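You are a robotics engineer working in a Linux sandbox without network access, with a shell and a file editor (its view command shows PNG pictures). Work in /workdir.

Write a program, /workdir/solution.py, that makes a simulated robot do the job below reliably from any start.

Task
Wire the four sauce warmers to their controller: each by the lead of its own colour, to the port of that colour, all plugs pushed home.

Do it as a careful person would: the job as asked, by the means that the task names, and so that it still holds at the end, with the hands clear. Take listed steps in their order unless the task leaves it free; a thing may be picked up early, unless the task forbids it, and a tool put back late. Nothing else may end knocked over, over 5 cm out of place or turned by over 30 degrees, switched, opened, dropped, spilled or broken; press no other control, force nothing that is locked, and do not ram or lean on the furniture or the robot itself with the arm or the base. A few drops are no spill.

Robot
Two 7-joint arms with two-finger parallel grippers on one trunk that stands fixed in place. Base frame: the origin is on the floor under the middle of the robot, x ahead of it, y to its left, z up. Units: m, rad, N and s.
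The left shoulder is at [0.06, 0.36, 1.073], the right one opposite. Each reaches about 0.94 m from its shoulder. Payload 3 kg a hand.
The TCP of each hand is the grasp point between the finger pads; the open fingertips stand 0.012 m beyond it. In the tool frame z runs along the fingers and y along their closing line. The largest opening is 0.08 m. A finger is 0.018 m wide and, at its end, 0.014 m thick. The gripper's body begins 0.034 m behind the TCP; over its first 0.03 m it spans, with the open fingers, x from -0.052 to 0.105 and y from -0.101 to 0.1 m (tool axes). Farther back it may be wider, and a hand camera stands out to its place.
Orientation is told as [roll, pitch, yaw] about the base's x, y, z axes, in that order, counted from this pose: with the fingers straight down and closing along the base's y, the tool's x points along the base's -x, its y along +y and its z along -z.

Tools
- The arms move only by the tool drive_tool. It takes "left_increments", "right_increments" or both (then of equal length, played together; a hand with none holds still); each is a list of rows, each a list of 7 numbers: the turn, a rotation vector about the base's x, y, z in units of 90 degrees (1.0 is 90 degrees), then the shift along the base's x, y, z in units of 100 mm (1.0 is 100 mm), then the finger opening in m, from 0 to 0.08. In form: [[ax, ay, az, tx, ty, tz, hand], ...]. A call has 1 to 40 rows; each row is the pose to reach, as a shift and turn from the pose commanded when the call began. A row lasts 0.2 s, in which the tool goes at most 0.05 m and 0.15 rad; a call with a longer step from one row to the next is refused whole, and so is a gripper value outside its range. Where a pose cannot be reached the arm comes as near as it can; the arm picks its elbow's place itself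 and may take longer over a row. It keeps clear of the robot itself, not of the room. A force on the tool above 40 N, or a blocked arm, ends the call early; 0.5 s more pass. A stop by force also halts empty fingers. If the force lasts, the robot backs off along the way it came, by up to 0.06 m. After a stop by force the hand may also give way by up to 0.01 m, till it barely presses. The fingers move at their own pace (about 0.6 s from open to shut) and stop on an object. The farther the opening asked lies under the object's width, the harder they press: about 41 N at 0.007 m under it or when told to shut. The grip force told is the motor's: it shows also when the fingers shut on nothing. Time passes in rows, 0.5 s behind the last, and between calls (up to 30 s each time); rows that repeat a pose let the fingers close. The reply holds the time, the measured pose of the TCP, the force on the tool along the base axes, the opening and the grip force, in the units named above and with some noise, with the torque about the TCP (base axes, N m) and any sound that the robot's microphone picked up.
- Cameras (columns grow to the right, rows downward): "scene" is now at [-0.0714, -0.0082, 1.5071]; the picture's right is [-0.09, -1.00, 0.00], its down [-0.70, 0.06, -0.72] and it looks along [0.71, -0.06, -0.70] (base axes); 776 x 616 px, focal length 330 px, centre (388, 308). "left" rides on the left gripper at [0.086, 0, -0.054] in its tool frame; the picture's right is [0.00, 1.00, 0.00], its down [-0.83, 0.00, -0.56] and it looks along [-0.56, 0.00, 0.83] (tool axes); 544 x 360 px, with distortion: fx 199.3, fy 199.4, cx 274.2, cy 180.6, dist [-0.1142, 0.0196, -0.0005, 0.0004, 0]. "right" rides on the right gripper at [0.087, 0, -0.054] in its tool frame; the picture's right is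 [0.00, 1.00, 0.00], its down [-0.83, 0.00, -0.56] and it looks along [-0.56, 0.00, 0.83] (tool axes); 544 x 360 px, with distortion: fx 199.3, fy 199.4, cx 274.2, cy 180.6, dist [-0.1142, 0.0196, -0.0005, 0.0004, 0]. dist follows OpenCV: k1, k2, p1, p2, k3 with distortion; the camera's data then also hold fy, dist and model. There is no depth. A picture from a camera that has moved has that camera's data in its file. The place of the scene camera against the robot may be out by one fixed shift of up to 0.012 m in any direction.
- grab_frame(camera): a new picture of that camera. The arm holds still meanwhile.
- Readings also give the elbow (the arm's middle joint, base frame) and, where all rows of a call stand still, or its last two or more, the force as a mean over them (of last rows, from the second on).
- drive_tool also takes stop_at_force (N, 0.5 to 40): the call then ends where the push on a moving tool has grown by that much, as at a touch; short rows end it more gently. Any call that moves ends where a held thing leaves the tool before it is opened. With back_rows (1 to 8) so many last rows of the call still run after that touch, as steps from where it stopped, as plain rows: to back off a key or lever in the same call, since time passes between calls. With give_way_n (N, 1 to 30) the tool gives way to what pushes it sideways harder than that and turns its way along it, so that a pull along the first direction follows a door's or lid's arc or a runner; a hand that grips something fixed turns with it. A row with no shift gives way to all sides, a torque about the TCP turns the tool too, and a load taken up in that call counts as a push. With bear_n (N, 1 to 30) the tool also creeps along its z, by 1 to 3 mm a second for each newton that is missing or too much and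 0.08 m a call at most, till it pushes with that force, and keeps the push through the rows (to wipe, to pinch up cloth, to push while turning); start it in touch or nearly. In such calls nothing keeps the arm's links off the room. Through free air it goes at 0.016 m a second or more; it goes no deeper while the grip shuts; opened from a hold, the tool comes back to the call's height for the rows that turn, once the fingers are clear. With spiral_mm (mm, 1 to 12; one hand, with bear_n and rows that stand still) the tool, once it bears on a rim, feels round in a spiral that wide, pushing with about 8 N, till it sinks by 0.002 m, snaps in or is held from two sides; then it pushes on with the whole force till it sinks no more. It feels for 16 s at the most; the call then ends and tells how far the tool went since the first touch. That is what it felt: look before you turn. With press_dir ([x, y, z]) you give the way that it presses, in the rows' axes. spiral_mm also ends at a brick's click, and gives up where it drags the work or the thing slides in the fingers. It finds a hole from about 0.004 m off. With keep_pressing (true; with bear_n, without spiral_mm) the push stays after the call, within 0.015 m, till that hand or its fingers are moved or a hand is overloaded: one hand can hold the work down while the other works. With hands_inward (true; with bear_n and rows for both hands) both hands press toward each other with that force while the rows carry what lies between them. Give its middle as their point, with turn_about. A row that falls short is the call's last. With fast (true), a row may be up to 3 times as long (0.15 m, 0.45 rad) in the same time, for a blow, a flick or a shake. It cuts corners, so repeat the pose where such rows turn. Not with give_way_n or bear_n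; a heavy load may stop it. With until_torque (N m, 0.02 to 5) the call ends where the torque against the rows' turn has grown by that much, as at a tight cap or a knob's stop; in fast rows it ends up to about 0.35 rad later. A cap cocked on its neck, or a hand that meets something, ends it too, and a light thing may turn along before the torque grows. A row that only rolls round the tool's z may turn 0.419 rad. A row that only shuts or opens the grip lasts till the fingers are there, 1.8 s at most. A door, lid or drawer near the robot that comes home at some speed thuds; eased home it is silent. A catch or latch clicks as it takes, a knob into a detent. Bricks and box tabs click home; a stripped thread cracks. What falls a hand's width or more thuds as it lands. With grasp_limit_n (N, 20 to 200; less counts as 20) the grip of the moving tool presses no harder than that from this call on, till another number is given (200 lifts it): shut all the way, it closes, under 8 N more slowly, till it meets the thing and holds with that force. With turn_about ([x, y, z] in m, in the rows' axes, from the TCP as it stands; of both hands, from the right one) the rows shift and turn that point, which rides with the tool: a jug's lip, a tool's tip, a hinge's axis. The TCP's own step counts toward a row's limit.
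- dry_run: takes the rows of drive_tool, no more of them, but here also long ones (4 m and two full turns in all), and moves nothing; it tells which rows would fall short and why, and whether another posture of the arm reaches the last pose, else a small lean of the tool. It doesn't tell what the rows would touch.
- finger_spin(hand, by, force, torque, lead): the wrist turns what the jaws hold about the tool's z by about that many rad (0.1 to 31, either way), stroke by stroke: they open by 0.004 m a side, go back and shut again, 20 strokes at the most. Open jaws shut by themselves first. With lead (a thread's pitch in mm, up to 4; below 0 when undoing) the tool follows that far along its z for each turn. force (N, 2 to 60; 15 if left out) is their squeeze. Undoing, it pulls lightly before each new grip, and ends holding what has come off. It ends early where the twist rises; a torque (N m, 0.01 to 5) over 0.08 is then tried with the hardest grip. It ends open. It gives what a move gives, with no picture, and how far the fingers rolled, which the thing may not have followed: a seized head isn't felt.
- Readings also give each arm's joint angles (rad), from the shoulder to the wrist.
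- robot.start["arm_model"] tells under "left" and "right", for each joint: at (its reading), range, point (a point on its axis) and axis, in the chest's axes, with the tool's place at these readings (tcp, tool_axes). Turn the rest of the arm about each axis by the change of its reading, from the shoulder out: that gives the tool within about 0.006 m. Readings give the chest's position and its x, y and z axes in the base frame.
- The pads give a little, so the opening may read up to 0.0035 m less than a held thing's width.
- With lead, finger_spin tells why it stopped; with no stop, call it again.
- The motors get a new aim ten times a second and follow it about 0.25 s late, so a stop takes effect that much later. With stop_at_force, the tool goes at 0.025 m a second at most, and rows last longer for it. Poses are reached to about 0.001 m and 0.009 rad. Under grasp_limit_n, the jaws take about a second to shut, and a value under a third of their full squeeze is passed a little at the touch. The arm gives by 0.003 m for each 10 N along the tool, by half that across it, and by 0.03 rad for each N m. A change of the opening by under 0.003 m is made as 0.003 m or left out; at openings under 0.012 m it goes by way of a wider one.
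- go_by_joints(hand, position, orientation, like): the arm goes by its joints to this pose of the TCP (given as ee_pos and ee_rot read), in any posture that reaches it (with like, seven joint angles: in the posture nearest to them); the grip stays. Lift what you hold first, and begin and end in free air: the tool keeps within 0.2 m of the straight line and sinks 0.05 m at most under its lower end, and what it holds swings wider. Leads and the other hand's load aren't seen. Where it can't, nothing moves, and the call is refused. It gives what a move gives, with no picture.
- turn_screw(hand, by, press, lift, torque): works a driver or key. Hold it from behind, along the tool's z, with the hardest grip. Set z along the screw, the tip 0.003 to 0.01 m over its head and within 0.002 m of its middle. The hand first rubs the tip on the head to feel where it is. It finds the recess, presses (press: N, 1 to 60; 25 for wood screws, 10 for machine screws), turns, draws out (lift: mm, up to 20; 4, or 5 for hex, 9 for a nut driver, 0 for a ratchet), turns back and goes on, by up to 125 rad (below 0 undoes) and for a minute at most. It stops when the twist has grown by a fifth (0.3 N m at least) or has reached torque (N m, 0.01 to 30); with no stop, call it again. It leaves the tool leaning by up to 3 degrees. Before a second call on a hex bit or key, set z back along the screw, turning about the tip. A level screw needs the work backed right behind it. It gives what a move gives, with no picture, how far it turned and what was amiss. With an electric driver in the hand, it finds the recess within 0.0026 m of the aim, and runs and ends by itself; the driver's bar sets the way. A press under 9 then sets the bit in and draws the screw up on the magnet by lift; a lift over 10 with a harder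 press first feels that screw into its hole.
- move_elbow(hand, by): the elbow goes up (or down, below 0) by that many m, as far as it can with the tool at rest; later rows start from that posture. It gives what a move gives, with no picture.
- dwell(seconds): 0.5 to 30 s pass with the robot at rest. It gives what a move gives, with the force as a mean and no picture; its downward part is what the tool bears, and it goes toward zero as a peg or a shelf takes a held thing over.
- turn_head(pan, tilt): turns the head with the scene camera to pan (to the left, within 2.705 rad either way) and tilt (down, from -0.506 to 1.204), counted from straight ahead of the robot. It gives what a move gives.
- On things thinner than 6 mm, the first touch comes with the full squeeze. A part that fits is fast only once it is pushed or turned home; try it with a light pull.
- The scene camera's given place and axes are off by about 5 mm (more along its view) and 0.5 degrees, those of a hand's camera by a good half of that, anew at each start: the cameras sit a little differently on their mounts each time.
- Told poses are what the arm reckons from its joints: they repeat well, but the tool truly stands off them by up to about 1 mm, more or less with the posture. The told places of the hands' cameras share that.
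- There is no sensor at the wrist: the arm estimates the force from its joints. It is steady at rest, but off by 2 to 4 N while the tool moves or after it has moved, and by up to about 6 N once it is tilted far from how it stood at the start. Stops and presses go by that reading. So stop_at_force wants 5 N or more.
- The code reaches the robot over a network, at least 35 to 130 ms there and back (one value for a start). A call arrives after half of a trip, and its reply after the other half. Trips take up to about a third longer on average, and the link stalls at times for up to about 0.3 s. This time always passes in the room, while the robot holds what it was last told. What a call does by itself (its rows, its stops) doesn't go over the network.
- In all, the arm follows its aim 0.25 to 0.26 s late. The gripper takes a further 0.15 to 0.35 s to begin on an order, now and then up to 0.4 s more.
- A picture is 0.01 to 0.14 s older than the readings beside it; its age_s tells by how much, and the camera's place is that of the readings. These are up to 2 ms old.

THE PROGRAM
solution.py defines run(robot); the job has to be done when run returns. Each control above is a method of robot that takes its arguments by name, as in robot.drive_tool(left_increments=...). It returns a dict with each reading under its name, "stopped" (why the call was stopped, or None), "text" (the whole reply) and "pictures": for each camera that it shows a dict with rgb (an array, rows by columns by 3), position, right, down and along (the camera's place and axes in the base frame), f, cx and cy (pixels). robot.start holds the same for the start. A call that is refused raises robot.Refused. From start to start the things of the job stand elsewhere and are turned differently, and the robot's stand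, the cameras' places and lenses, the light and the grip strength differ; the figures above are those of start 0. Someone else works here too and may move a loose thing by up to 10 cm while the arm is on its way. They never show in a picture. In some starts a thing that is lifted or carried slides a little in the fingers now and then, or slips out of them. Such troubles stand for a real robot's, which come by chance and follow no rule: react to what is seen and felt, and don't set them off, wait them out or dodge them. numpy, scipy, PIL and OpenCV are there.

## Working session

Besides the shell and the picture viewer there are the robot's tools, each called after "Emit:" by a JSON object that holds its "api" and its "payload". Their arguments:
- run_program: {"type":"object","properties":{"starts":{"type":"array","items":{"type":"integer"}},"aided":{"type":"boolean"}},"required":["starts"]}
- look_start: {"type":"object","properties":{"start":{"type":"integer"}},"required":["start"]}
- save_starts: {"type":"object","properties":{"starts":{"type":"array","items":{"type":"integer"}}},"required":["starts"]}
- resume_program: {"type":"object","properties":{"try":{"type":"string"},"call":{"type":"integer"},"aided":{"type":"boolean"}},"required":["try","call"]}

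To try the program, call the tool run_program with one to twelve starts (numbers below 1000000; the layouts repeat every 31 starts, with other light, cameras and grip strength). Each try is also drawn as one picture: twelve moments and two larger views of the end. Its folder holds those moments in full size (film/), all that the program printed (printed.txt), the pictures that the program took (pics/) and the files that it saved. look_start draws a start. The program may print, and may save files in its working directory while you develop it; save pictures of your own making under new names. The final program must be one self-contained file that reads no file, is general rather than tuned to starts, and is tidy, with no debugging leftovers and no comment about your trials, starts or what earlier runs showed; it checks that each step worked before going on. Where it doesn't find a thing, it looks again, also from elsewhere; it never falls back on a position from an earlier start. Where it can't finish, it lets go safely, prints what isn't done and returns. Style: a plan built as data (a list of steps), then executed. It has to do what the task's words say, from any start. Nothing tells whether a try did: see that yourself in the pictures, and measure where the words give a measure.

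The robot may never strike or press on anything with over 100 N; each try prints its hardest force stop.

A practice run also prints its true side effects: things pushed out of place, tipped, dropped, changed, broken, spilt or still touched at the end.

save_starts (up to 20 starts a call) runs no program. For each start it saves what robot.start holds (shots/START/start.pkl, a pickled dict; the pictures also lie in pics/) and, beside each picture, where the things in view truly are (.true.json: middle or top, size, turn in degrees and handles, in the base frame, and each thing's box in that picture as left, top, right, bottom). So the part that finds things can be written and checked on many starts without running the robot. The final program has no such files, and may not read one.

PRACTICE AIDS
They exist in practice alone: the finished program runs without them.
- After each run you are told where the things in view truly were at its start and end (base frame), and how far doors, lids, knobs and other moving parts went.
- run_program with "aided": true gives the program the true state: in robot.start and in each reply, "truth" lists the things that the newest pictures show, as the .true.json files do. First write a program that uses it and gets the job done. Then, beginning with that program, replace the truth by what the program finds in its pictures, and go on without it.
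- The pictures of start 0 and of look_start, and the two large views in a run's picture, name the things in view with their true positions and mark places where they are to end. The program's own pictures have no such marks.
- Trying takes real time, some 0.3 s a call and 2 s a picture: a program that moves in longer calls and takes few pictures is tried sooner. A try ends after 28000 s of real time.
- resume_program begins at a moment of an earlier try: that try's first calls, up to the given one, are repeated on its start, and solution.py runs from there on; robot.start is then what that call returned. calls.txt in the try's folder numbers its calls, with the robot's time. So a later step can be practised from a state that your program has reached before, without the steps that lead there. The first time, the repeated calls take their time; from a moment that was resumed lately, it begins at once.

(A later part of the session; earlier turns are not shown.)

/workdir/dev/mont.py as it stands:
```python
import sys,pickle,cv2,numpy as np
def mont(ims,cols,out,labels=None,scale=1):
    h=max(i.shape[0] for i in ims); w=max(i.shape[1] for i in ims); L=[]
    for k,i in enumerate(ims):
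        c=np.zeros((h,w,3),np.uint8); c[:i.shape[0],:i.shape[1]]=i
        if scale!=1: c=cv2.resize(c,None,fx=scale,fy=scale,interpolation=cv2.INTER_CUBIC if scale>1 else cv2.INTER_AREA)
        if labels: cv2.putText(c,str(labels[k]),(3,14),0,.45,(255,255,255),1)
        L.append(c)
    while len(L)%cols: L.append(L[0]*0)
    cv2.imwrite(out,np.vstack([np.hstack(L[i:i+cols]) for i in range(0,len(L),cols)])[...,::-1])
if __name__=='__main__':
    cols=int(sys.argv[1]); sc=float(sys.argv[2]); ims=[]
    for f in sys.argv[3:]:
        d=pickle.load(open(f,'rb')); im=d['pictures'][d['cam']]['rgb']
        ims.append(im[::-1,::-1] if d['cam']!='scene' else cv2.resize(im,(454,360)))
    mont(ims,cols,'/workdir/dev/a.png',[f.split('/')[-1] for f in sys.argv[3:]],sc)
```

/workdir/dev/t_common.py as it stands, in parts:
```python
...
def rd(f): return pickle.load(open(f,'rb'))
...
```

```bash
cd /workdir/dev; python3 - <<'EOF'
from t_common import *
O=[]
for f in sorted(glob.glob('/workdir/runs/056_start116/p0*.pkl')):
    d=rd(f); im=d['pictures'][d['cam']]['rgb']; O.append(cv2.resize(im,None,fx=616/im.shape[0]*(1 if d['cam']=='scene' else .7),fy=616/im.shape[0]*(1 if d['cam']=='scene' else .7)))
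    print([(t['name'],t['centre']) for t in d['truth'] if 'green' in t['name']])
R=np.vstack(O[1:]); H=max(616,len(R)); pad=lambda a:np.pad(a,((0,H-len(a)),(0,0),(0,0)))
cv2.imwrite('a.png',np.hstack([pad(O[0]),pad(R)])[...,::-1])
EOF
```

```text
[('green lead', [0.493, 0.036, 0.611]), ('green plug', [0.491, 0.031, 0.375]), ('green plug', [0.611, 0.08, 0.747])]
[('green lead', [0.495, 0.041, 0.611]), ('green plug', [0.496, 0.046, 0.375]), ('green plug', [0.611, 0.08, 0.747])]
[('green lead', [0.488, 0.047, 0.61]), ('green plug', [0.475, 0.061, 0.374]), ('green plug', [0.611, 0.079, 0.747])]
```

View /workdir/dev/a.png

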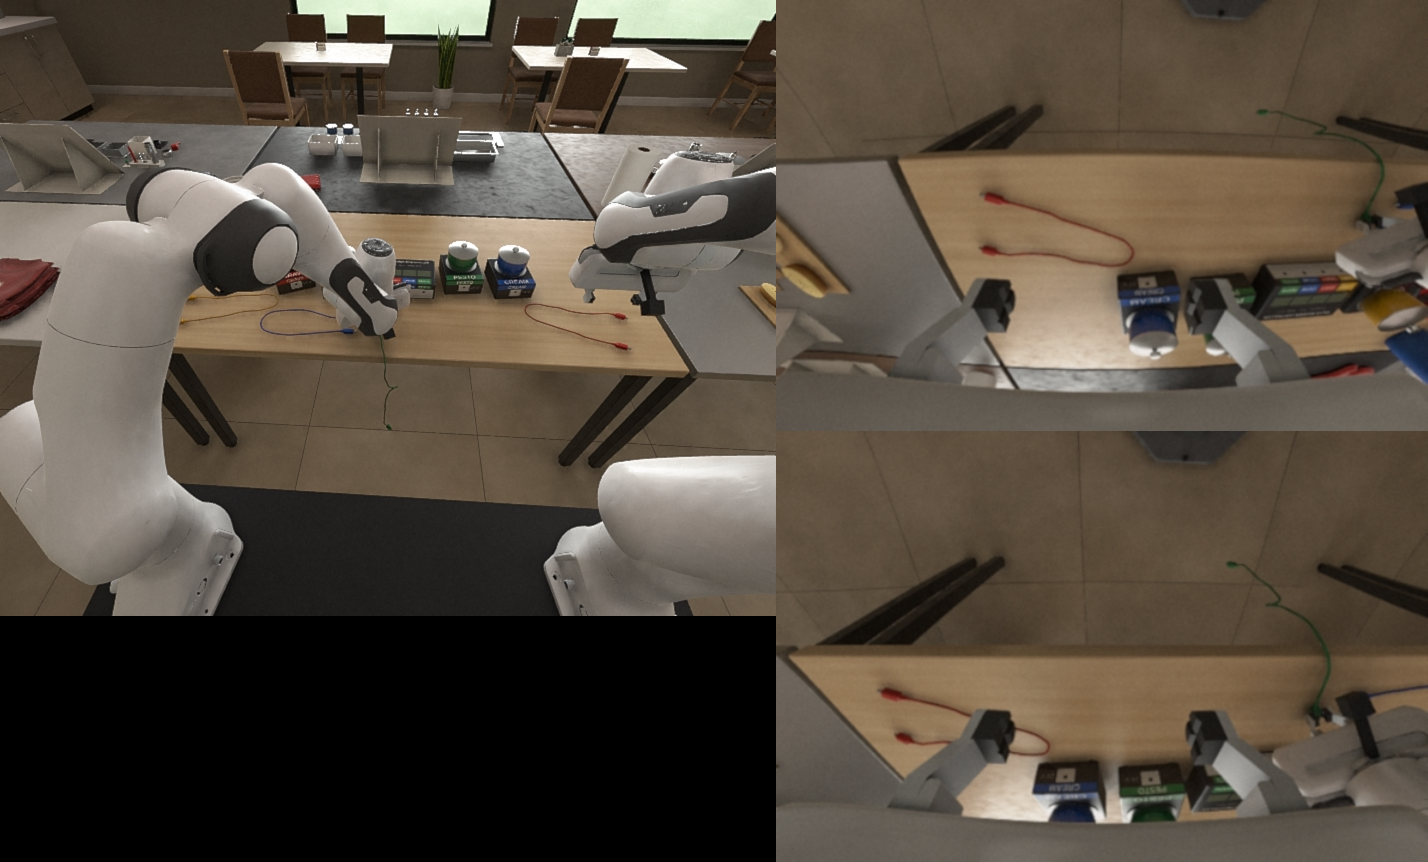

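```bash
cd /workdir; for s in 100 115 92 97; do grep -B45 "properly" runs/054_start$s/log.txt | grep -E "^(take|hover|hold|slip|on edge|      err)" | cut -c1-110 | sed "s/^/$s /"; done; grep -h "^slip" runs/054_start*/log.txt | awk '$2!="None"{r=$2*1000;f=$3*1000; if (r*r>9||f*f>9) printf "(%.1f %.1f) ", r,f}'; echo; grep -E "^  #42[0-4] " runs/054_start102/log.txt | cut -c1-300
```

```text
100 take red[597.2 591.8 746.5] y110 p0.1 0.2393 left G(a0 u0.00 t0.30 r0.00 c1 e0) @519 p93
100 hover red[597.9 592.  746.9] y109 p5.4 0.7606 @523 p94
100       err [-1.1 -0.  -1.1]
100 hold [ 2.7 -0.  -8. ] 0.0125 @526 p94
100 slip -0.0083 0.0008 0.0125 @532 p96
100 hover red[704.5 493.8 747.8] y67 p-2.3 0.9167 @593 p107
100       err [-1.5 -0.2  1.8]
100 hold [  0.2   0.  -13.7] 0.0120 @596 p107
100 take red[649.  516.9 746.5] y84 p-0.0 0.3940 left G(a0 u0.00 t0.30 r0.00 c1 e0) @610 p110
100 hover red[649.8 517.4 746. ] y84 p5.7 0.9155 @614 p111
100       err [-1.2  1.4  0. ]
100 hold [ 2.7 -0.  -8.1] 0.0125 @617 p111
100 slip -0.0082 -0.0002 0.0125 @622 p113
115 take yellow[676.4 632.7 746.7] y102 p0.1 0.0811 left G(a0 u0.00 t0.30 r0.00 c1 e0) @407 p79
115 hover yellow[677.1 632.6 745.9] y97 p5.7 0.7222 @411 p80
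115       err [ 1.1  0.6 -4.1]
115 hold [ 2.7 -0.  -8.9] 0.0126 @414 p80
115 slip 0.0085 -0.0015 0.0126 @421 p82
115 take yellow[557.1 505.7 746.7] y110 p0.0 0.4074 left G(a0 u0.00 t0.30 r0.00 c1 e0) @474 p92
115 hover yellow[558.8 505.5 746.2] y111 p2.9 0.7887 @478 p93
115       err [ 0.8 -0.5  0.2]
115 hold [ 2.1 -0.  -8.9] 0.0124 @481 p93
115 slip -0.0081 0.0000 0.0124 @486 p95
92 take yellow[672.5 571.6 746.6] y101 p0.1 0.2094 left G(a0 u0.00 t0.30 r0.00 c1 e0) @379 p73
92 hover yellow[672.2 571.3 748.6] y98 p-4.8 0.9577 @383 p74
92       err [-0.8 -0.7  0.6]
92 hold [ 3.   0.  -8.5] 0.0122 @386 p74
92 slip -0.0092 -0.0007 0.0122 @391 p76
97 take red[779.2 328.2 746.6] y4 p0.0 1.4255 left G(a-5 u-0.45 t0.30 r0.12 c1 e0) @544 p86
97 hover red[784.8 328.4 745.5] y11 p1.7 0.5000 @548 p87
97       err [  2.8  -0.6 -14.5]
97 hold [  8.4   0.  -13.3] 0.0125 @551 p87
97 slip 0.0098 0.0078 0.0125 @557 p89
(-8.3 0.8) (3.4 -2.2) (-8.2 -0.2) (-4.2 0.3) (4.8 0.3) (4.1 0.5) (-3.4 0.3) (-0.4 3.5) (3.8 0.8) (3.1 0.5) (5.8 0.5) (8.5 -1.5) (-8.1 0.0) (4.7 -1.5) (3.7 -1.5) (-9.2 -0.7) (5.0 -2.5) (3.3 -0.2) (-1.3 3.8) (9.8 7.8) (4.9 0.3) (3.4 0.3) (-0.1 3.3) 
  #420 [976.0 13s] r5 [0.7789, -0.5782, 0.8551] [-0.009, -0.298, -1.441] F [-0.8, -1.2, -1.9] op 0.0125 {'stop_at_force': 10.0}  
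  #421 [992.4 50s] r20 [0.7228, -0.1848, 0.8549] [-0.002, -0.303, -0.55] F [-0.7, -2.7, -2.1] op 0.0125 {'stop_at_force': 10.0}  
  #422 [1001.7 28s] r11 [0.6933, 0.0295, 0.8554] [0.002, -0.298, -0.05] F [-1.9, -1.6, -2.8] op 0.0125 {'stop_at_force': 10.0}  
  #423 [1003.0 4s] r1 [0.6932, 0.03, 0.8381] [0.002, -0.298, -0.05] F [-0.5, -0.9, -0.3] op 0.0125 {'stop_at_force': 10.0}  
  #424 [1004.2 4s] r2 [0.7069, 0.0291, 0.8381] [0.004, -0.303, -0.049] F [-0.7, -1.4, -1.2] op 0.0125 {'stop_at_force': 10.0}  ['right hand out of reach, approached as far as the arm can: row 1 (row 1: joint 1 at its end (1 is at the shoulder); short by 0.006 m and 0.0 rad)']
```

```bash
cd /workdir/dev; wc -l p*.py; cat p6_job.py
```

```text
   142 p0_head.py
   428 p1_vision.py
   173 p2_plugs.py
   194 p3_space.py
   178 p4_arm.py
   357 p5_bench.py
   813 p6_job.py
  2285 total


# ---------------------------------------------------------------- the job

class Job:
    """The robot's skills. Each checks what it did and raises Trouble if it went wrong."""

    def __init__(self, robot):
        self.arms = [Arm(robot, hand) for hand in HANDS]
        self.bench = Bench()
        self.tries = collections.Counter()      # of each means, since a plug was last picked up
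        self.cleared = collections.Counter()    # tries at moving plugs out of the way of each socket
        self.relaid = collections.defaultdict(list)     # where each socket's plug was laid down for a better hold
        self.pressed = collections.Counter()    # tries at pressing each socket's plug home
        self.watched = None                     # the point last looked at closely
        self.surveyed = False                   # nothing was touched since the last survey

    # -------- getting about

    def arms_from(self, warmer):
        """The arm on a warmer's side, and the other one."""
        return sorted(self.arms, key=lambda arm: -arm.side * self.bench.from_middle(warmer.origin))

    def overhead(self, pose):
        return pose.at_height(max(pose.position[2], self.bench.table_z + TRAVEL_HEIGHT))

    def rise(self, arm):
        """Go straight up, clear of the boxes."""
        top = self.overhead(arm.pose)
        if top.position[2] > arm.pose.position[2] + 0.01:
            arm.haul(top) if arm.hold else arm.go(arm.eased(top), 0.025)

    def cross(self, arm, goal, opening=None):
        """Go with an empty hand to over a pose, above the boxes' heads."""
        self.rise(arm)
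        if opening is not None:
            arm.asked_opening = opening
        arm.go(self.overhead(goal))

    def travel(self, arm, goal, opening=None):
        """The same, with the other arm out of the way."""
        self.stand_clear(arm)
        self.cross(arm, goal, opening)

    def carry_to(self, arm, goal):
        """Bring the held plug over a pose, low down and round the fronts of the boxes."""
        bench, goal = self.bench, arm.unwound(goal)
        for back in np.arange(0.0, 0.2, 0.02):
            track = np.linspace(arm.pose.position, goal.shifted(-back).position, 20)[3:-2]
            track[:, 2] = bench.table_z
            if bench.from_boxes(track).min() > 0.015:
                break
        for corner in [goal.shifted(-back), goal] if back else [goal]:
            for height in CARRY_HEIGHTS:
                first, last = (pose.at_height(bench.table_z + height) for pose in (arm.pose, corner))
                if bench.room(first.steps_to(last, 0.015), 2 * PLUG_HALF_WIDTH) > 0.009:
                    break
            note('carry', height, back)
            arm.haul(first)
            arm.haul(last)

    def descend(self, arm, goal):
        if np.linalg.norm(goal.position - arm.pose.position) > 0.003 and arm.feel(goal) > 0.004:
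            raise Trouble(f"the {arm.hand} hand met something on its way down")

    def park(self, arm):
        rest = Pose(self.bench.at_height((0.47, 0.42 * arm.side), 0.27), 0.0, 0.0)
        if np.linalg.norm(arm.pose.position - rest.position) > 0.02:
            self.cross(arm, rest)
            arm.straighten()

    def stand_clear(self, working=None):
        for arm in self.arms:
            if arm is not working:
                self.park(arm)

    # -------- looking

    def overlook(self, arm, shift=(0.0, 0.0, 0.0)):
        """Bring a hand high over its half of the table."""
        place = self.bench.at_height((0.6, 0.2), 0.24) + shift
        self.cross(arm, Pose(place * [1, arm.side, 1], 0.0, 0.0), 0.08)

    def calibrate(self):
        """Learn each hand camera's colour cast, and its true place on the tool from two fits that agree.

        The fingertips have to show against the bare table, not against the dark boxes.
        """
        for arm in self.arms:
            aims = []
            for shift in VANTAGE_SHIFTS:
                self.overlook(arm, np.add(shift, (-0.11, 0.0, 0.0)))
                arm.go(replace(arm.pose, tilt=-0.3))
                views = [arm.look()]
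                arm.grip(0.035)
                mount = calibrate_mount([*views, arm.look()])
                if mount is not None:
                    arm.eye.mount = mount
                    aims.append(carry(mount, 0.15 * UP))
                    if any(np.linalg.norm(aim - aims[-1]) < 0.0005 for aim in aims[:-1]):
                        break
            self.overlook(arm)
            arm.eye.cast = measure_cast(arm.look(), self.bench.table_z)

    def survey(self, colour=None):
        """Find the boxes and the loose plugs; looks from elsewhere while a box or a plug of the colour is missing."""
        bench, views = self.bench, []

        def complete():
            return colour is None or len(bench.plugs_of(colour)) == bench.loose_count(colour)

        if self.surveyed and colour and complete():
            return
        self.watched = None
        for round_, shift in enumerate(VANTAGE_SHIFTS):
            for arm in sorted(self.arms, key=lambda arm: abs(arm.pose.position[1])):
                self.overlook(arm, shift)
                views.append(arm.look())
            for name in (CONTROLLER, *COLOURS):
                bench.update_box(name, views[-2:], (0.6, 1.05, -0.65, 0.65), 0.005)
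            if len(bench.boxes) > len(COLOURS):
                bench.edge = bench.edge or find_table_edge(views, bench.table_z)
                bench.update_plugs(views)
                self.surveyed = True
                if round_ > 0 or complete():
                    return
        raise Trouble("not all the boxes were found")

    def feel_table(self):
        """Measure the table's height with a light touch on a bare spot."""
        bench = self.bench
        middle = Plug(None, bench.boxes[CONTROLLER].origin - [0.12, 0, 0], 0.0)
        for place in bench.free_places(middle, lambda place: place.yaw == 0):
            pose = Pose(bench.at_height(place.origin, 0.0), 0.0)
            if bench.room([pose.shifted(up=0.014)], 0.0) > 0.015:
                arm = max(self.arms, key=lambda arm: arm.spare_reach(pose))
                self.travel(arm, pose, 0.0)
                arm.touch(pose, 0.025)
                bench.table_z = np.clip(carry(arm.pose.place, finger_points(0.0))[:, 2].min(),
                                        BENCH_HEIGHT - 0.012, BENCH_HEIGHT + 0.012)
                self.surveyed = False
                return

    def look_closely(self, point):
        """Look straight down on the things round a point, unless that was just done."""
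        if self.watched is None or np.linalg.norm(point - self.watched) > 0.06:
            pose = self.overhead(Pose(point, 0.0, 0.0).shifted(0.03))
            arm = max(self.arms, key=lambda arm: arm.spare_reach(pose))
            self.travel(arm, arm.within_reach(pose), 0.08)
            self.bench.update_near(arm.look(), point)
            self.watched = point

    def inspect(self, socket):
        """Look at a socket from near by and note whether its plug is home."""
        bench = self.bench
        for _ in range(3):
            plug = bench.plug_at(socket)
            pose = Pose(bench.at_height(plug.origin, 0.125), plug.yaw, 0.1).shifted(-0.03)
            if bench.room([pose], 0.08) < 0.02:
                pose = self.overhead(pose)
            arm = min(self.serving(socket), key=lambda arm: np.linalg.norm(arm.pose.position - pose.position))
            if arm.spare_reach(pose) < 0.01:
                pose = arm.within_reach(self.overhead(pose))
            self.travel(arm, pose, 0.08)
            self.descend(arm, pose)
            view = arm.look()
            if bench.update_box(socket.box, [view], around(plug.origin, 0.13)):
                gap = measure_seat([view], bench.boxes[socket.box], socket.colour)
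                note('seat', socket, gap, socket in bench.felt_home)
                allowed = 0.0055 if socket in bench.felt_home else 0.0025
                (bench.filled.discard if gap is None else bench.filled.add)(socket)
                (bench.home.add if gap is not None and gap < allowed else bench.home.discard)(socket)
                return
            self.survey()
        raise Trouble(f"{socket} isn't in sight")

    # -------- taking hold

    def cheapest(self, options, preferred=(), bias=1.0):
        """Of (cost, pose, detail) options the best that an arm can reach, as (cost, arm, pose, detail)."""
        ranked = [(cost + bias * (arm not in preferred) + 10 * max(0.0, 0.03 - arm.spare_reach(pose)), arm, pose, detail)
                  for (cost, pose, detail), arm in itertools.product(options, self.arms)
                  if min(arm.spare_reach(pose), arm.spare_reach(self.overhead(pose))) > 0.003]
        out_of_reach = set()
        for option in sorted(ranked, key=lambda option: option[0]):
            _, arm, pose, _ = option
            posture = arm, round(wrap(pose.yaw) / 0.5), pose.tilt
            if posture not in out_of_reach:
                self.stand_clear(arm)
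                if arm.can_follow([self.overhead(pose), pose]):
                    return option
                out_of_reach.add(posture)
        return None

    def take(self, plug, takers, bias=1.0):
        """Pick up a plug and return the arm. One that can't be had yet is worked into the open instead."""
        bench, tries = self.bench, self.tries
        self.look_closely(plug.origin)
        near = [other for other in bench.loose
                if other.colour == plug.colour and np.linalg.norm(other.origin - plug.origin) < 0.025]
        if not near:
            raise Trouble(f"the {plug.colour} plug isn't where it seemed to be")
        plug = near[0]
        penalties = {kind: 2.0 * tries[kind] for kind in ("direct", "sliding")}
        options = [(cost, grasp.pose(plug), grasp) for cost, grasp in bench.grasps_for(plug, penalties)]
        choice = self.cheapest(options, takers, bias)
        note('take', plug, *((choice[0], choice[1].hand, choice[3]) if choice else ()))
        if choice and choice[0] < 3.8 + 2 * tries["towing"] + 2 * tries["raking"]:
            _, arm, _, grasp = choice
            tries[grasp.kind] += 1
            self.pick_up(arm, plug, grasp)
            tries.clear()
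            return arm
        tries["direct"] = tries["sliding"] = 0
        if bench.from_boxes(plug.origin) < 0.07 and tries["raking"] <= tries["towing"]:
            tries["raking"] += 1
            self.rake(plug)
        else:
            tries["towing"] += 1
            self.draw_out(bench.trace(plug), plug.origin, PLUG_TAIL)
        return None

    def pick_up(self, arm, plug, grasp):
        """Take a plug by the sides of its body."""
        bench = self.bench
        hover = grasp.pose(plug).shifted(up=0.04)
        self.travel(arm, hover, grasp.opening)
        self.descend(arm, hover)
        seen, agreeing = fit_plug([bench.views[-1], arm.look()], plug, [0.003, 0.003, 0.002, 0.15, 0.08])
        note('hover', seen, agreeing)
        if agreeing < 0.4 or np.linalg.norm((seen.origin - plug.origin)[:2]) > 0.006:
            raise Trouble(f"the {plug.colour} plug isn't where it was")
        raised = max(0.0, seen.origin[2] - bench.table_z - PLUG_HALF_WIDTH - 0.0015)
        plug = replace(seen, origin=bench.at_height(seen.origin, PLUG_HALF_WIDTH + raised))
        entry = grasp.entry_pose(plug)
        arm.haul(entry.shifted(up=0.04)) if grasp.entry else arm.go(entry.shifted(up=0.025), 0.01)
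        if arm.feel(entry, enough=0.006) > 0.006:
            raise Trouble(f"the fingers met something beside the {plug.colour} plug")
        if grasp.entry:
            arm.feel(grasp.pose(plug).at_height(arm.pose.position[2] + 0.0005))
        self.shut_on(arm, plug, grasp)
        offset = turned("ZX", [arm.pose.yaw, arm.pose.roll]).T @ (plug.origin - arm.pose.position)
        arm.hold = Hold(plug.colour, offset * [1, 0, 1], grasp.tilt, grasp.backward, sure=not grasp.entry)
        note('hold', arm.hold.offset * 1000, arm.opening)
        bench.loose = bench.others(plug)
        bench.views = [view.without([plug_corners(plug)]) for view in bench.views]
        if grasp.entry:
            arm.haul(entry.at_height(arm.pose.position[2] + 0.003))

    def shut_on(self, arm, plug, grasp):
        """Shut the fingers on a plug. If it stands on an edge, they lean over to get at its sides."""
        arm.grip(0.0)
        lying = replace(plug, origin=self.bench.at_height(plug.origin, PLUG_HALF_WIDTH))
        for roll in (0.35, -0.35):
            leaning = replace(grasp, roll=roll, clearance=0.0005).pose(lying)
            if (0.0135 < arm.opening < 0.018 and abs(roll - grasp.roll) > 0.2
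                    and self.bench.room([leaning], grasp.opening) > 0.001):
                note('on edge', arm.opening, roll)
                arm.grip(grasp.opening)
                arm.feel(leaning)
                arm.grip(0.0)
        if not 0.0105 < arm.opening < 0.0135:
            note('opening', arm.opening)
            arm.grip(grasp.opening)
            raise Trouble(f"the fingers didn't shut on the {plug.colour} plug")

    def put_down(self, arm, takers, course=(), margin=0.03, suits=lambda place: True):
        """Lay the held plug on a free place off a lead's course, a margin within the reach of a taker."""
        bench, hold = self.bench, arm.hold

        def in_reach(place):
            return (suits(place) and arm.spare_reach(hold.pose(place)) > 0.01
                    and max(taker.spare_reach(Grasp().pose(place)) for taker in takers) > margin)

        for place in bench.free_places(hold.plug(arm.pose), in_reach, course):
            pose = hold.pose(place)
            if (bench.room([pose, Grasp().pose(place)], FINGER_GAP) > 0.008
                    and bench.room_from_loose([pose, Grasp().pose(place)], FINGER_GAP, place) > 0.005):
                note('put', place, bench.exposure(place, course), bench.clutter(place))
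                self.carry_to(arm, pose)
                if arm.feel(pose, 6.0, 0.006) > 0.015:
                    raise Trouble(f"the {hold.colour} plug didn't get down to the table")
                self.let_go(arm)
                return place
        raise Trouble(f"there is no free place for the {hold.colour} plug")

    def let_go(self, arm):
        arm.grip(FINGER_GAP)
        arm.hold = None
        arm.go(arm.pose.shifted(up=0.03), 0.01)

    def draw_out(self, spots, end, beyond):
        """Pinch a lead at one of its spots and tow it just over the table, so that its plug comes into the open.

        The spots lead back to the end, where the plug lies or the lead gets out of sight;
        beyond is the length of lead from the first spot on.
        """
        bench = self.bench
        choice = self.cheapest(bench.pinches_for(spots))
< truncated lines 309-518 >
...         at_rim = depth < 0.002
            wanted = 8.0 if at_rim and not firmly else 11.0 + 2 * stalls
            shift = axes @ [np.clip((wanted + force[0]) / STIFFNESS, 0.0, 0.002),
                            *(force[1:] - np.clip(force[1:], -2.5, 2.5)) / (2 * STIFFNESS)]
            pressing = force[0] < -4 or not at_rim
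            reply = arm.twist(hold, shift, twists) if pressing else arm.nudge(shift)
            progress = (arm.pose.position - start) @ axes[:, 0] - depth
            depth, force = depth + progress, (arm.force - idle) @ axes
            stalls = stalls + 1 if pressing and progress < 0.0004 else 0
            since_snap += "snap" in reply["text"] or since_snap > 0
            note('   push %.1f' % (depth * 1000), force, 'snap' if 'snap' in reply["text"] else '', '%.1f' % (1000 * (arm.pose.position - start)[2]))
            if reply["stopped"] or since_snap > 2 or stalls > (1 if at_rim else 3) or depth > PIN_LENGTH + 0.007:
                break
        if since_snap:
            self.bench.felt_home.add(socket)
        if not reply["stopped"]:
            arm.nudge(axes[:, 0] * min(force[0], 0.0) / STIFFNESS)
        return depth > 0.002 or since_snap > 0

    def plug_in(self, arm, socket):
        """Push the held plug home, trying a little higher and lower if it meets the rim."""
        bench = self.bench
        roll = self.line_up(arm, socket)
        aim = bench.plug_at(socket, PIN_LENGTH + 0.003)
        for up, firmly in ((0.0, False), (-0.003, False), (0.003, False), (0.0, True), (-0.006, False), (0.006, False)):
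            pose = arm.hold.pose(aim, roll).shifted(up=up)
            arm.go(pose.shifted(-0.002).at_height(arm.pose.position[2]), 0.004)
            arm.go(pose, 0.003)
            depth = (arm.pose.position - pose.position) @ heading(aim.yaw) - 0.003
            note('probe', up, turned('z', -aim.yaw) @ (arm.pose.position - pose.position) * 1000)
            if self.push(arm, arm.hold, socket, depth, firmly):
                self.let_go(arm)
                bench.filled.add(socket)
                return self.inspect(socket)
        arm.go(arm.pose.shifted(-0.008), 0.004)
        raise Trouble(f"the plug doesn't go into {socket}")

    def grip_seated(self, arm, socket, gap):
        """Shut the fingers on the plug in a socket, which stands out by about a gap. Returns the hold, if any."""
        hold = plain_hold(socket.colour)
        _, roll, _ = self.bench.approach_for(socket, hold)
        pose = hold.pose(self.bench.plug_at(socket, gap), roll)
        self.travel(arm, pose, FINGER_GAP)
        self.descend(arm, pose)
        arm.grip(0.0)
        return hold if arm.opening > hold.least_opening else None

    def press_home(self, socket):
        """Take hold of a plug that stands out of its socket, and push it in."""
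        arm = self.serving(socket)[0]
        self.pressed[socket] += 1
        if hold := self.grip_seated(arm, socket, 0.005):
            self.push(arm, hold, socket, PIN_LENGTH - 0.005, True)
        self.let_go(arm)
        self.inspect(socket)

    def unplug(self, arm, socket):
        """Twist a plug out of its socket again, with less force than would shift the box."""
        bench = self.bench
        if hold := self.grip_seated(arm, socket, 0.0):
            out, twists = -heading(bench.plug_at(socket).yaw), self.twists(arm, hold, socket)
            start, idle = arm.pose.position, arm.force
            for _ in range(20):
                arm.twist(hold, out * np.clip((10.0 + (arm.force - idle) @ out) / STIFFNESS, 0.0, 0.002), twists)
                if (arm.pose.position - start) @ out > PIN_LENGTH + 0.006:
                    arm.hold = hold
                    for sockets in (bench.filled, bench.felt_home, bench.home):
                        sockets.discard(socket)
                    return
        self.let_go(arm)
        self.inspect(socket)
        raise Trouble(f"the plug doesn't come out of {socket}")

    # -------- deciding what to do next

    def fetch(self, socket):
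        """Do one thing that brings a plug of its colour nearer to a socket."""
        bench = self.bench
        for rough in bench.plugs_for(socket):
            self.look_closely(rough.origin)
            if bench.plugs_for(socket):
                break
        else:
            return self.uncover(socket)
        plug, *others = bench.plugs_for(socket)
        if self.tries["towing"] % 3 == 2:       # this plug is hard to get at
            self.tries["towing"] += 1
            if not others:
                return self.uncover(socket)
            plug = others[0]
        blockers = [other for other in bench.others(plug)
                    if bench.from_edge(other.origin) > -0.005 and bench.in_the_way(socket, plug, other)]
        note('fetch', socket, plug, *others, '| way', *blockers)
        if blockers and self.cleared[socket] < 4 and not self.tries["towing"]:
            self.cleared[socket] += 1
            takers = self.serving(socket.partner) if blockers[0].colour == socket.colour else self.arms
            if arm := self.take(blockers[0], self.arms):
                self.put_down(arm, takers, bench.course(socket, plug),
                              suits=lambda place: not bench.in_the_way(socket, plug, place))
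            return
        arm = self.take(plug, self.serving(socket))
        if arm and self.fits(arm, socket):
            self.plug_in(arm, socket)
        elif arm:
            self.lay_afresh(arm, socket)

    def lay_afresh(self, arm, socket):
        """Lay a plug down for a better hold, each time somewhere else. If that goes on, look at the socket again."""
        places = self.relaid[socket]
        places.append(self.put_down(arm, self.serving(socket), margin=0.03 * min(len(places) + 1, 3), suits=lambda place: all(
            np.linalg.norm(place.origin - earlier.origin) > 0.05 for earlier in places[-3:])))
        if len(places) % 3 == 0:
            self.inspect(socket)

    def uncover(self, socket):
        """Follow a lead from its seated plug, and draw the other one out by it."""
        bench = self.bench

        def trace():
            spots = bench.trace(bench.plug_at(socket.partner), LEAD_LENGTH - 0.03)
            spots = itertools.takewhile(lambda spot: bench.from_edge(spot.origin) > 0, spots)
            return [replace(spot, yaw=wrap(spot.yaw + math.pi)) for spot in spots][::-1]

        if socket.partner in bench.filled and len(trace()) > 10:
            self.look_closely(trace()[10].origin)
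            if (spots := trace()) and (self.tries["towing"] or not bench.plugs_for(socket)):
                return self.draw_out(spots, spots[0].origin, LEAD_LENGTH + PLUG_TAIL - TRACE_STEP * len(spots))
        if not bench.plugs_for(socket):
            raise Trouble(f"found no loose {socket.colour} plug")

    def recover(self):
        """Free the hands after trouble."""
        for arm in self.arms:
            if arm.is_holding:
                with contextlib.suppress(Trouble):
                    self.put_down(arm, self.arms)
            if arm.is_holding:
                with contextlib.suppress(Trouble):
                    arm.feel(arm.pose.at_height(self.bench.table_z + 0.016), 6.0)
            if arm.hold:
                self.let_go(arm)

    @contextlib.contextmanager
    def attempt(self):
        """One try at something; after trouble the hands are freed for the next."""
        try:
            yield
        except Trouble as trouble:
            note('TROUBLE', trouble)
            self.recover()
        finally:
            self.surveyed = False

    # -------- the steps of the plan

    def set_aside(self, colour):
        """Get a lead out to the nearer end of the table, so that the others aren't laid over it."""
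        bench = self.bench
        self.survey(colour)
        arm = max(self.arms, key=lambda arm: arm.side * bench.lead_middle(colour))
        for _ in range(5):
            self.survey(colour)
            inner = [plug for plug in bench.plugs_of(colour) if arm.side * bench.from_middle(plug.origin) < ASIDE]
            note('set aside', arm.hand, *bench.plugs_of(colour))
            if not inner:
                return
            with self.attempt():
                plug = min(inner, key=lambda plug: bench.from_edge(plug.origin))
                taker = self.take(plug, [arm])
                if taker is arm:
                    self.hoist(arm, bench.at_place(0.11, bench.from_middle(plug.origin) + 0.2 * arm.side))
                    self.lay_aside(arm)
                elif taker:
                    self.put_down(taker, [arm])

    def bring_over(self, colour):
        """Get a lead that waits at the far end of the table to the end where its warmer stands."""
        bench = self.bench
        taker, giver = self.arms_from(bench.boxes[colour])
        for _ in range(4):
            self.survey(colour)
            far = [plug for plug in bench.plugs_of(colour) if giver.side * bench.from_middle(plug.origin) > ASIDE]
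            note('bring over', *far)
            if not far:
                return
            with self.attempt():
                plug = min(far, key=lambda plug: bench.from_edge(plug.origin))
                if self.take(plug, [giver]):
                    self.hoist(giver, bench.at_place(0.11, bench.from_middle(plug.origin) - 0.15 * giver.side))
                    self.lay_aside(self.pass_across(giver, taker))

    def free_lead(self, colour):
        """If a lead runs under a warmer, draw it out with one hand while the other tips the warmer back."""
        bench, draws = self.bench, 0
        for _ in range(5):
            self.survey(colour)
            warmer, hidden = bench.standing_on(colour)
            note('pinned', warmer, hidden)
            if warmer is None or draws == 2:
                return
            pusher, puller = self.arms_from(warmer)
            with self.attempt():
                plug = min(bench.plugs_of(colour), key=lambda plug: bench.from_edge(plug.origin))
                taker = self.take(plug, [puller], 2.5)
                if taker is puller:
                    draws += 1
                    way = puller.side * np.clip(hidden + 0.06, 0.12, 0.36)
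                    goal = bench.at_place(0.12, bench.from_middle(plug.origin) + way, TRAVEL_HEIGHT)
                    try:
                        with self.tipping(pusher, warmer):
                            puller.haul(puller.pose.shifted(up=0.04))
                            puller.haul(replace(puller.pose, position=goal))
                    finally:
                        if puller.pose.position[2] < bench.table_z + 0.03:
                            self.let_go(puller)
                    self.put_down(puller, self.arms, suits=lambda place: pusher.side * bench.from_middle(place.origin) > 0.03)
                elif taker:
                    self.put_down(taker, [puller])

    def start_over(self, colour):
        """Take a lead by a plug that can be had, out of its socket if need be, and lay it aside anew."""
        bench, (arm, _) = self.bench, self.arms_from(self.bench.boxes[colour])
        self.survey(colour)
        seated, point = [socket for socket in bench.filled if socket.colour == colour], bench.hanging_point(colour)
        note('start over', *seated, point)
        if seated:
            holder = arm if arm in self.serving(seated[0]) else self.serving(seated[0])[0]
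            self.unplug(holder, seated[0])
        elif bench.plugs_of(colour):
            holder = self.take(bench.plugs_of(colour)[0], [arm])
        else:
            raise Trouble(f"found no {colour} plug")
        if holder:
            inward, over = (0.11, holder.pose.position) if point is None else (-0.03, point)
            self.hoist(holder, bench.at_place(inward, bench.from_middle(over)))
            self.lay_aside(arm if holder is arm else self.pass_across(holder, arm))

    def connect(self, socket):
        """Get a plug of its colour home in a socket."""
        bench = self.bench
        self.tries.clear()
        for _ in range(12):
            if socket in bench.home or socket in bench.filled and self.pressed[socket] >= 3:
                return
            if socket not in bench.filled:
                self.survey(socket.colour)
                if bench.hanging_point(socket.colour) is not None:
                    raise Trouble(f"a {socket.colour} plug hangs over the table's edge")
            with self.attempt():
                self.press_home(socket) if socket in bench.filled else self.fetch(socket)
        if socket not in bench.filled:
            raise Trouble(f"no plug went into {socket}")

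    def wire(self, colour):
        """Get both plugs of a lead home. If one of them can't be had, begin again."""
        for again in range(4):
            with self.attempt():
                if again:
                    self.start_over(colour)
                    self.surveyed = False
                if self.bench.loose_count(colour) == 2:
                    self.survey(colour)
                for socket in self.bench.sockets_for(colour):
                    self.connect(socket)
                return
        raise Trouble(f"the {colour} lead isn't wired")


def wiring_plan(job):
    """The steps of the job.

    The leads of the warmers on the left wait at the table's ends while the others are wired; on each side
    the inner warmer comes first. At last each socket is checked once more, and put right if need be.
    """
    bench = job.bench
    place = {colour: bench.from_middle(bench.boxes[colour].origin) for colour in COLOURS}
    colours = sorted(COLOURS, key=lambda colour: (place[colour] > 0, abs(place[colour])))
    return ([(job.feel_table,)]
            + [(job.set_aside, colour) for colour in colours if place[colour] > 0]
            + [(job.free_lead, colour) for colour in colours if place[colour] <= 0]
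            + [(action, colour) for colour in colours
               for action in ((job.bring_over, job.wire) if place[colour] > 0 else (job.wire,))]
            + [(job.inspect, Socket(box, colour)) for colour in colours for box in (CONTROLLER, colour)]
            + [(job.wire, colour) for colour in colours])


def execute(plan):
    for action, *arguments in plan:
        try:
            note('STEP', action.__name__, *arguments)
            action(*arguments)
        except Trouble as trouble:
            note('STEP TROUBLE', trouble)
            print(f"Trouble in the step {action.__name__}: {trouble}.")


def run(robot):
    job = Job(robot)
    execute([(job.calibrate,), (job.survey,)])
    if job.bench.edge:
        execute(wiring_plan(job))
    execute([(job.recover,), *((job.park, arm) for arm in job.arms)])
    undone = [str(Socket(box, colour)) for colour in COLOURS for box in (CONTROLLER, colour)
              if Socket(box, colour) not in job.bench.home]
    print(f"Not done: no plug is home in {', '.join(undone)}." if undone else "All eight plugs are home.")
```

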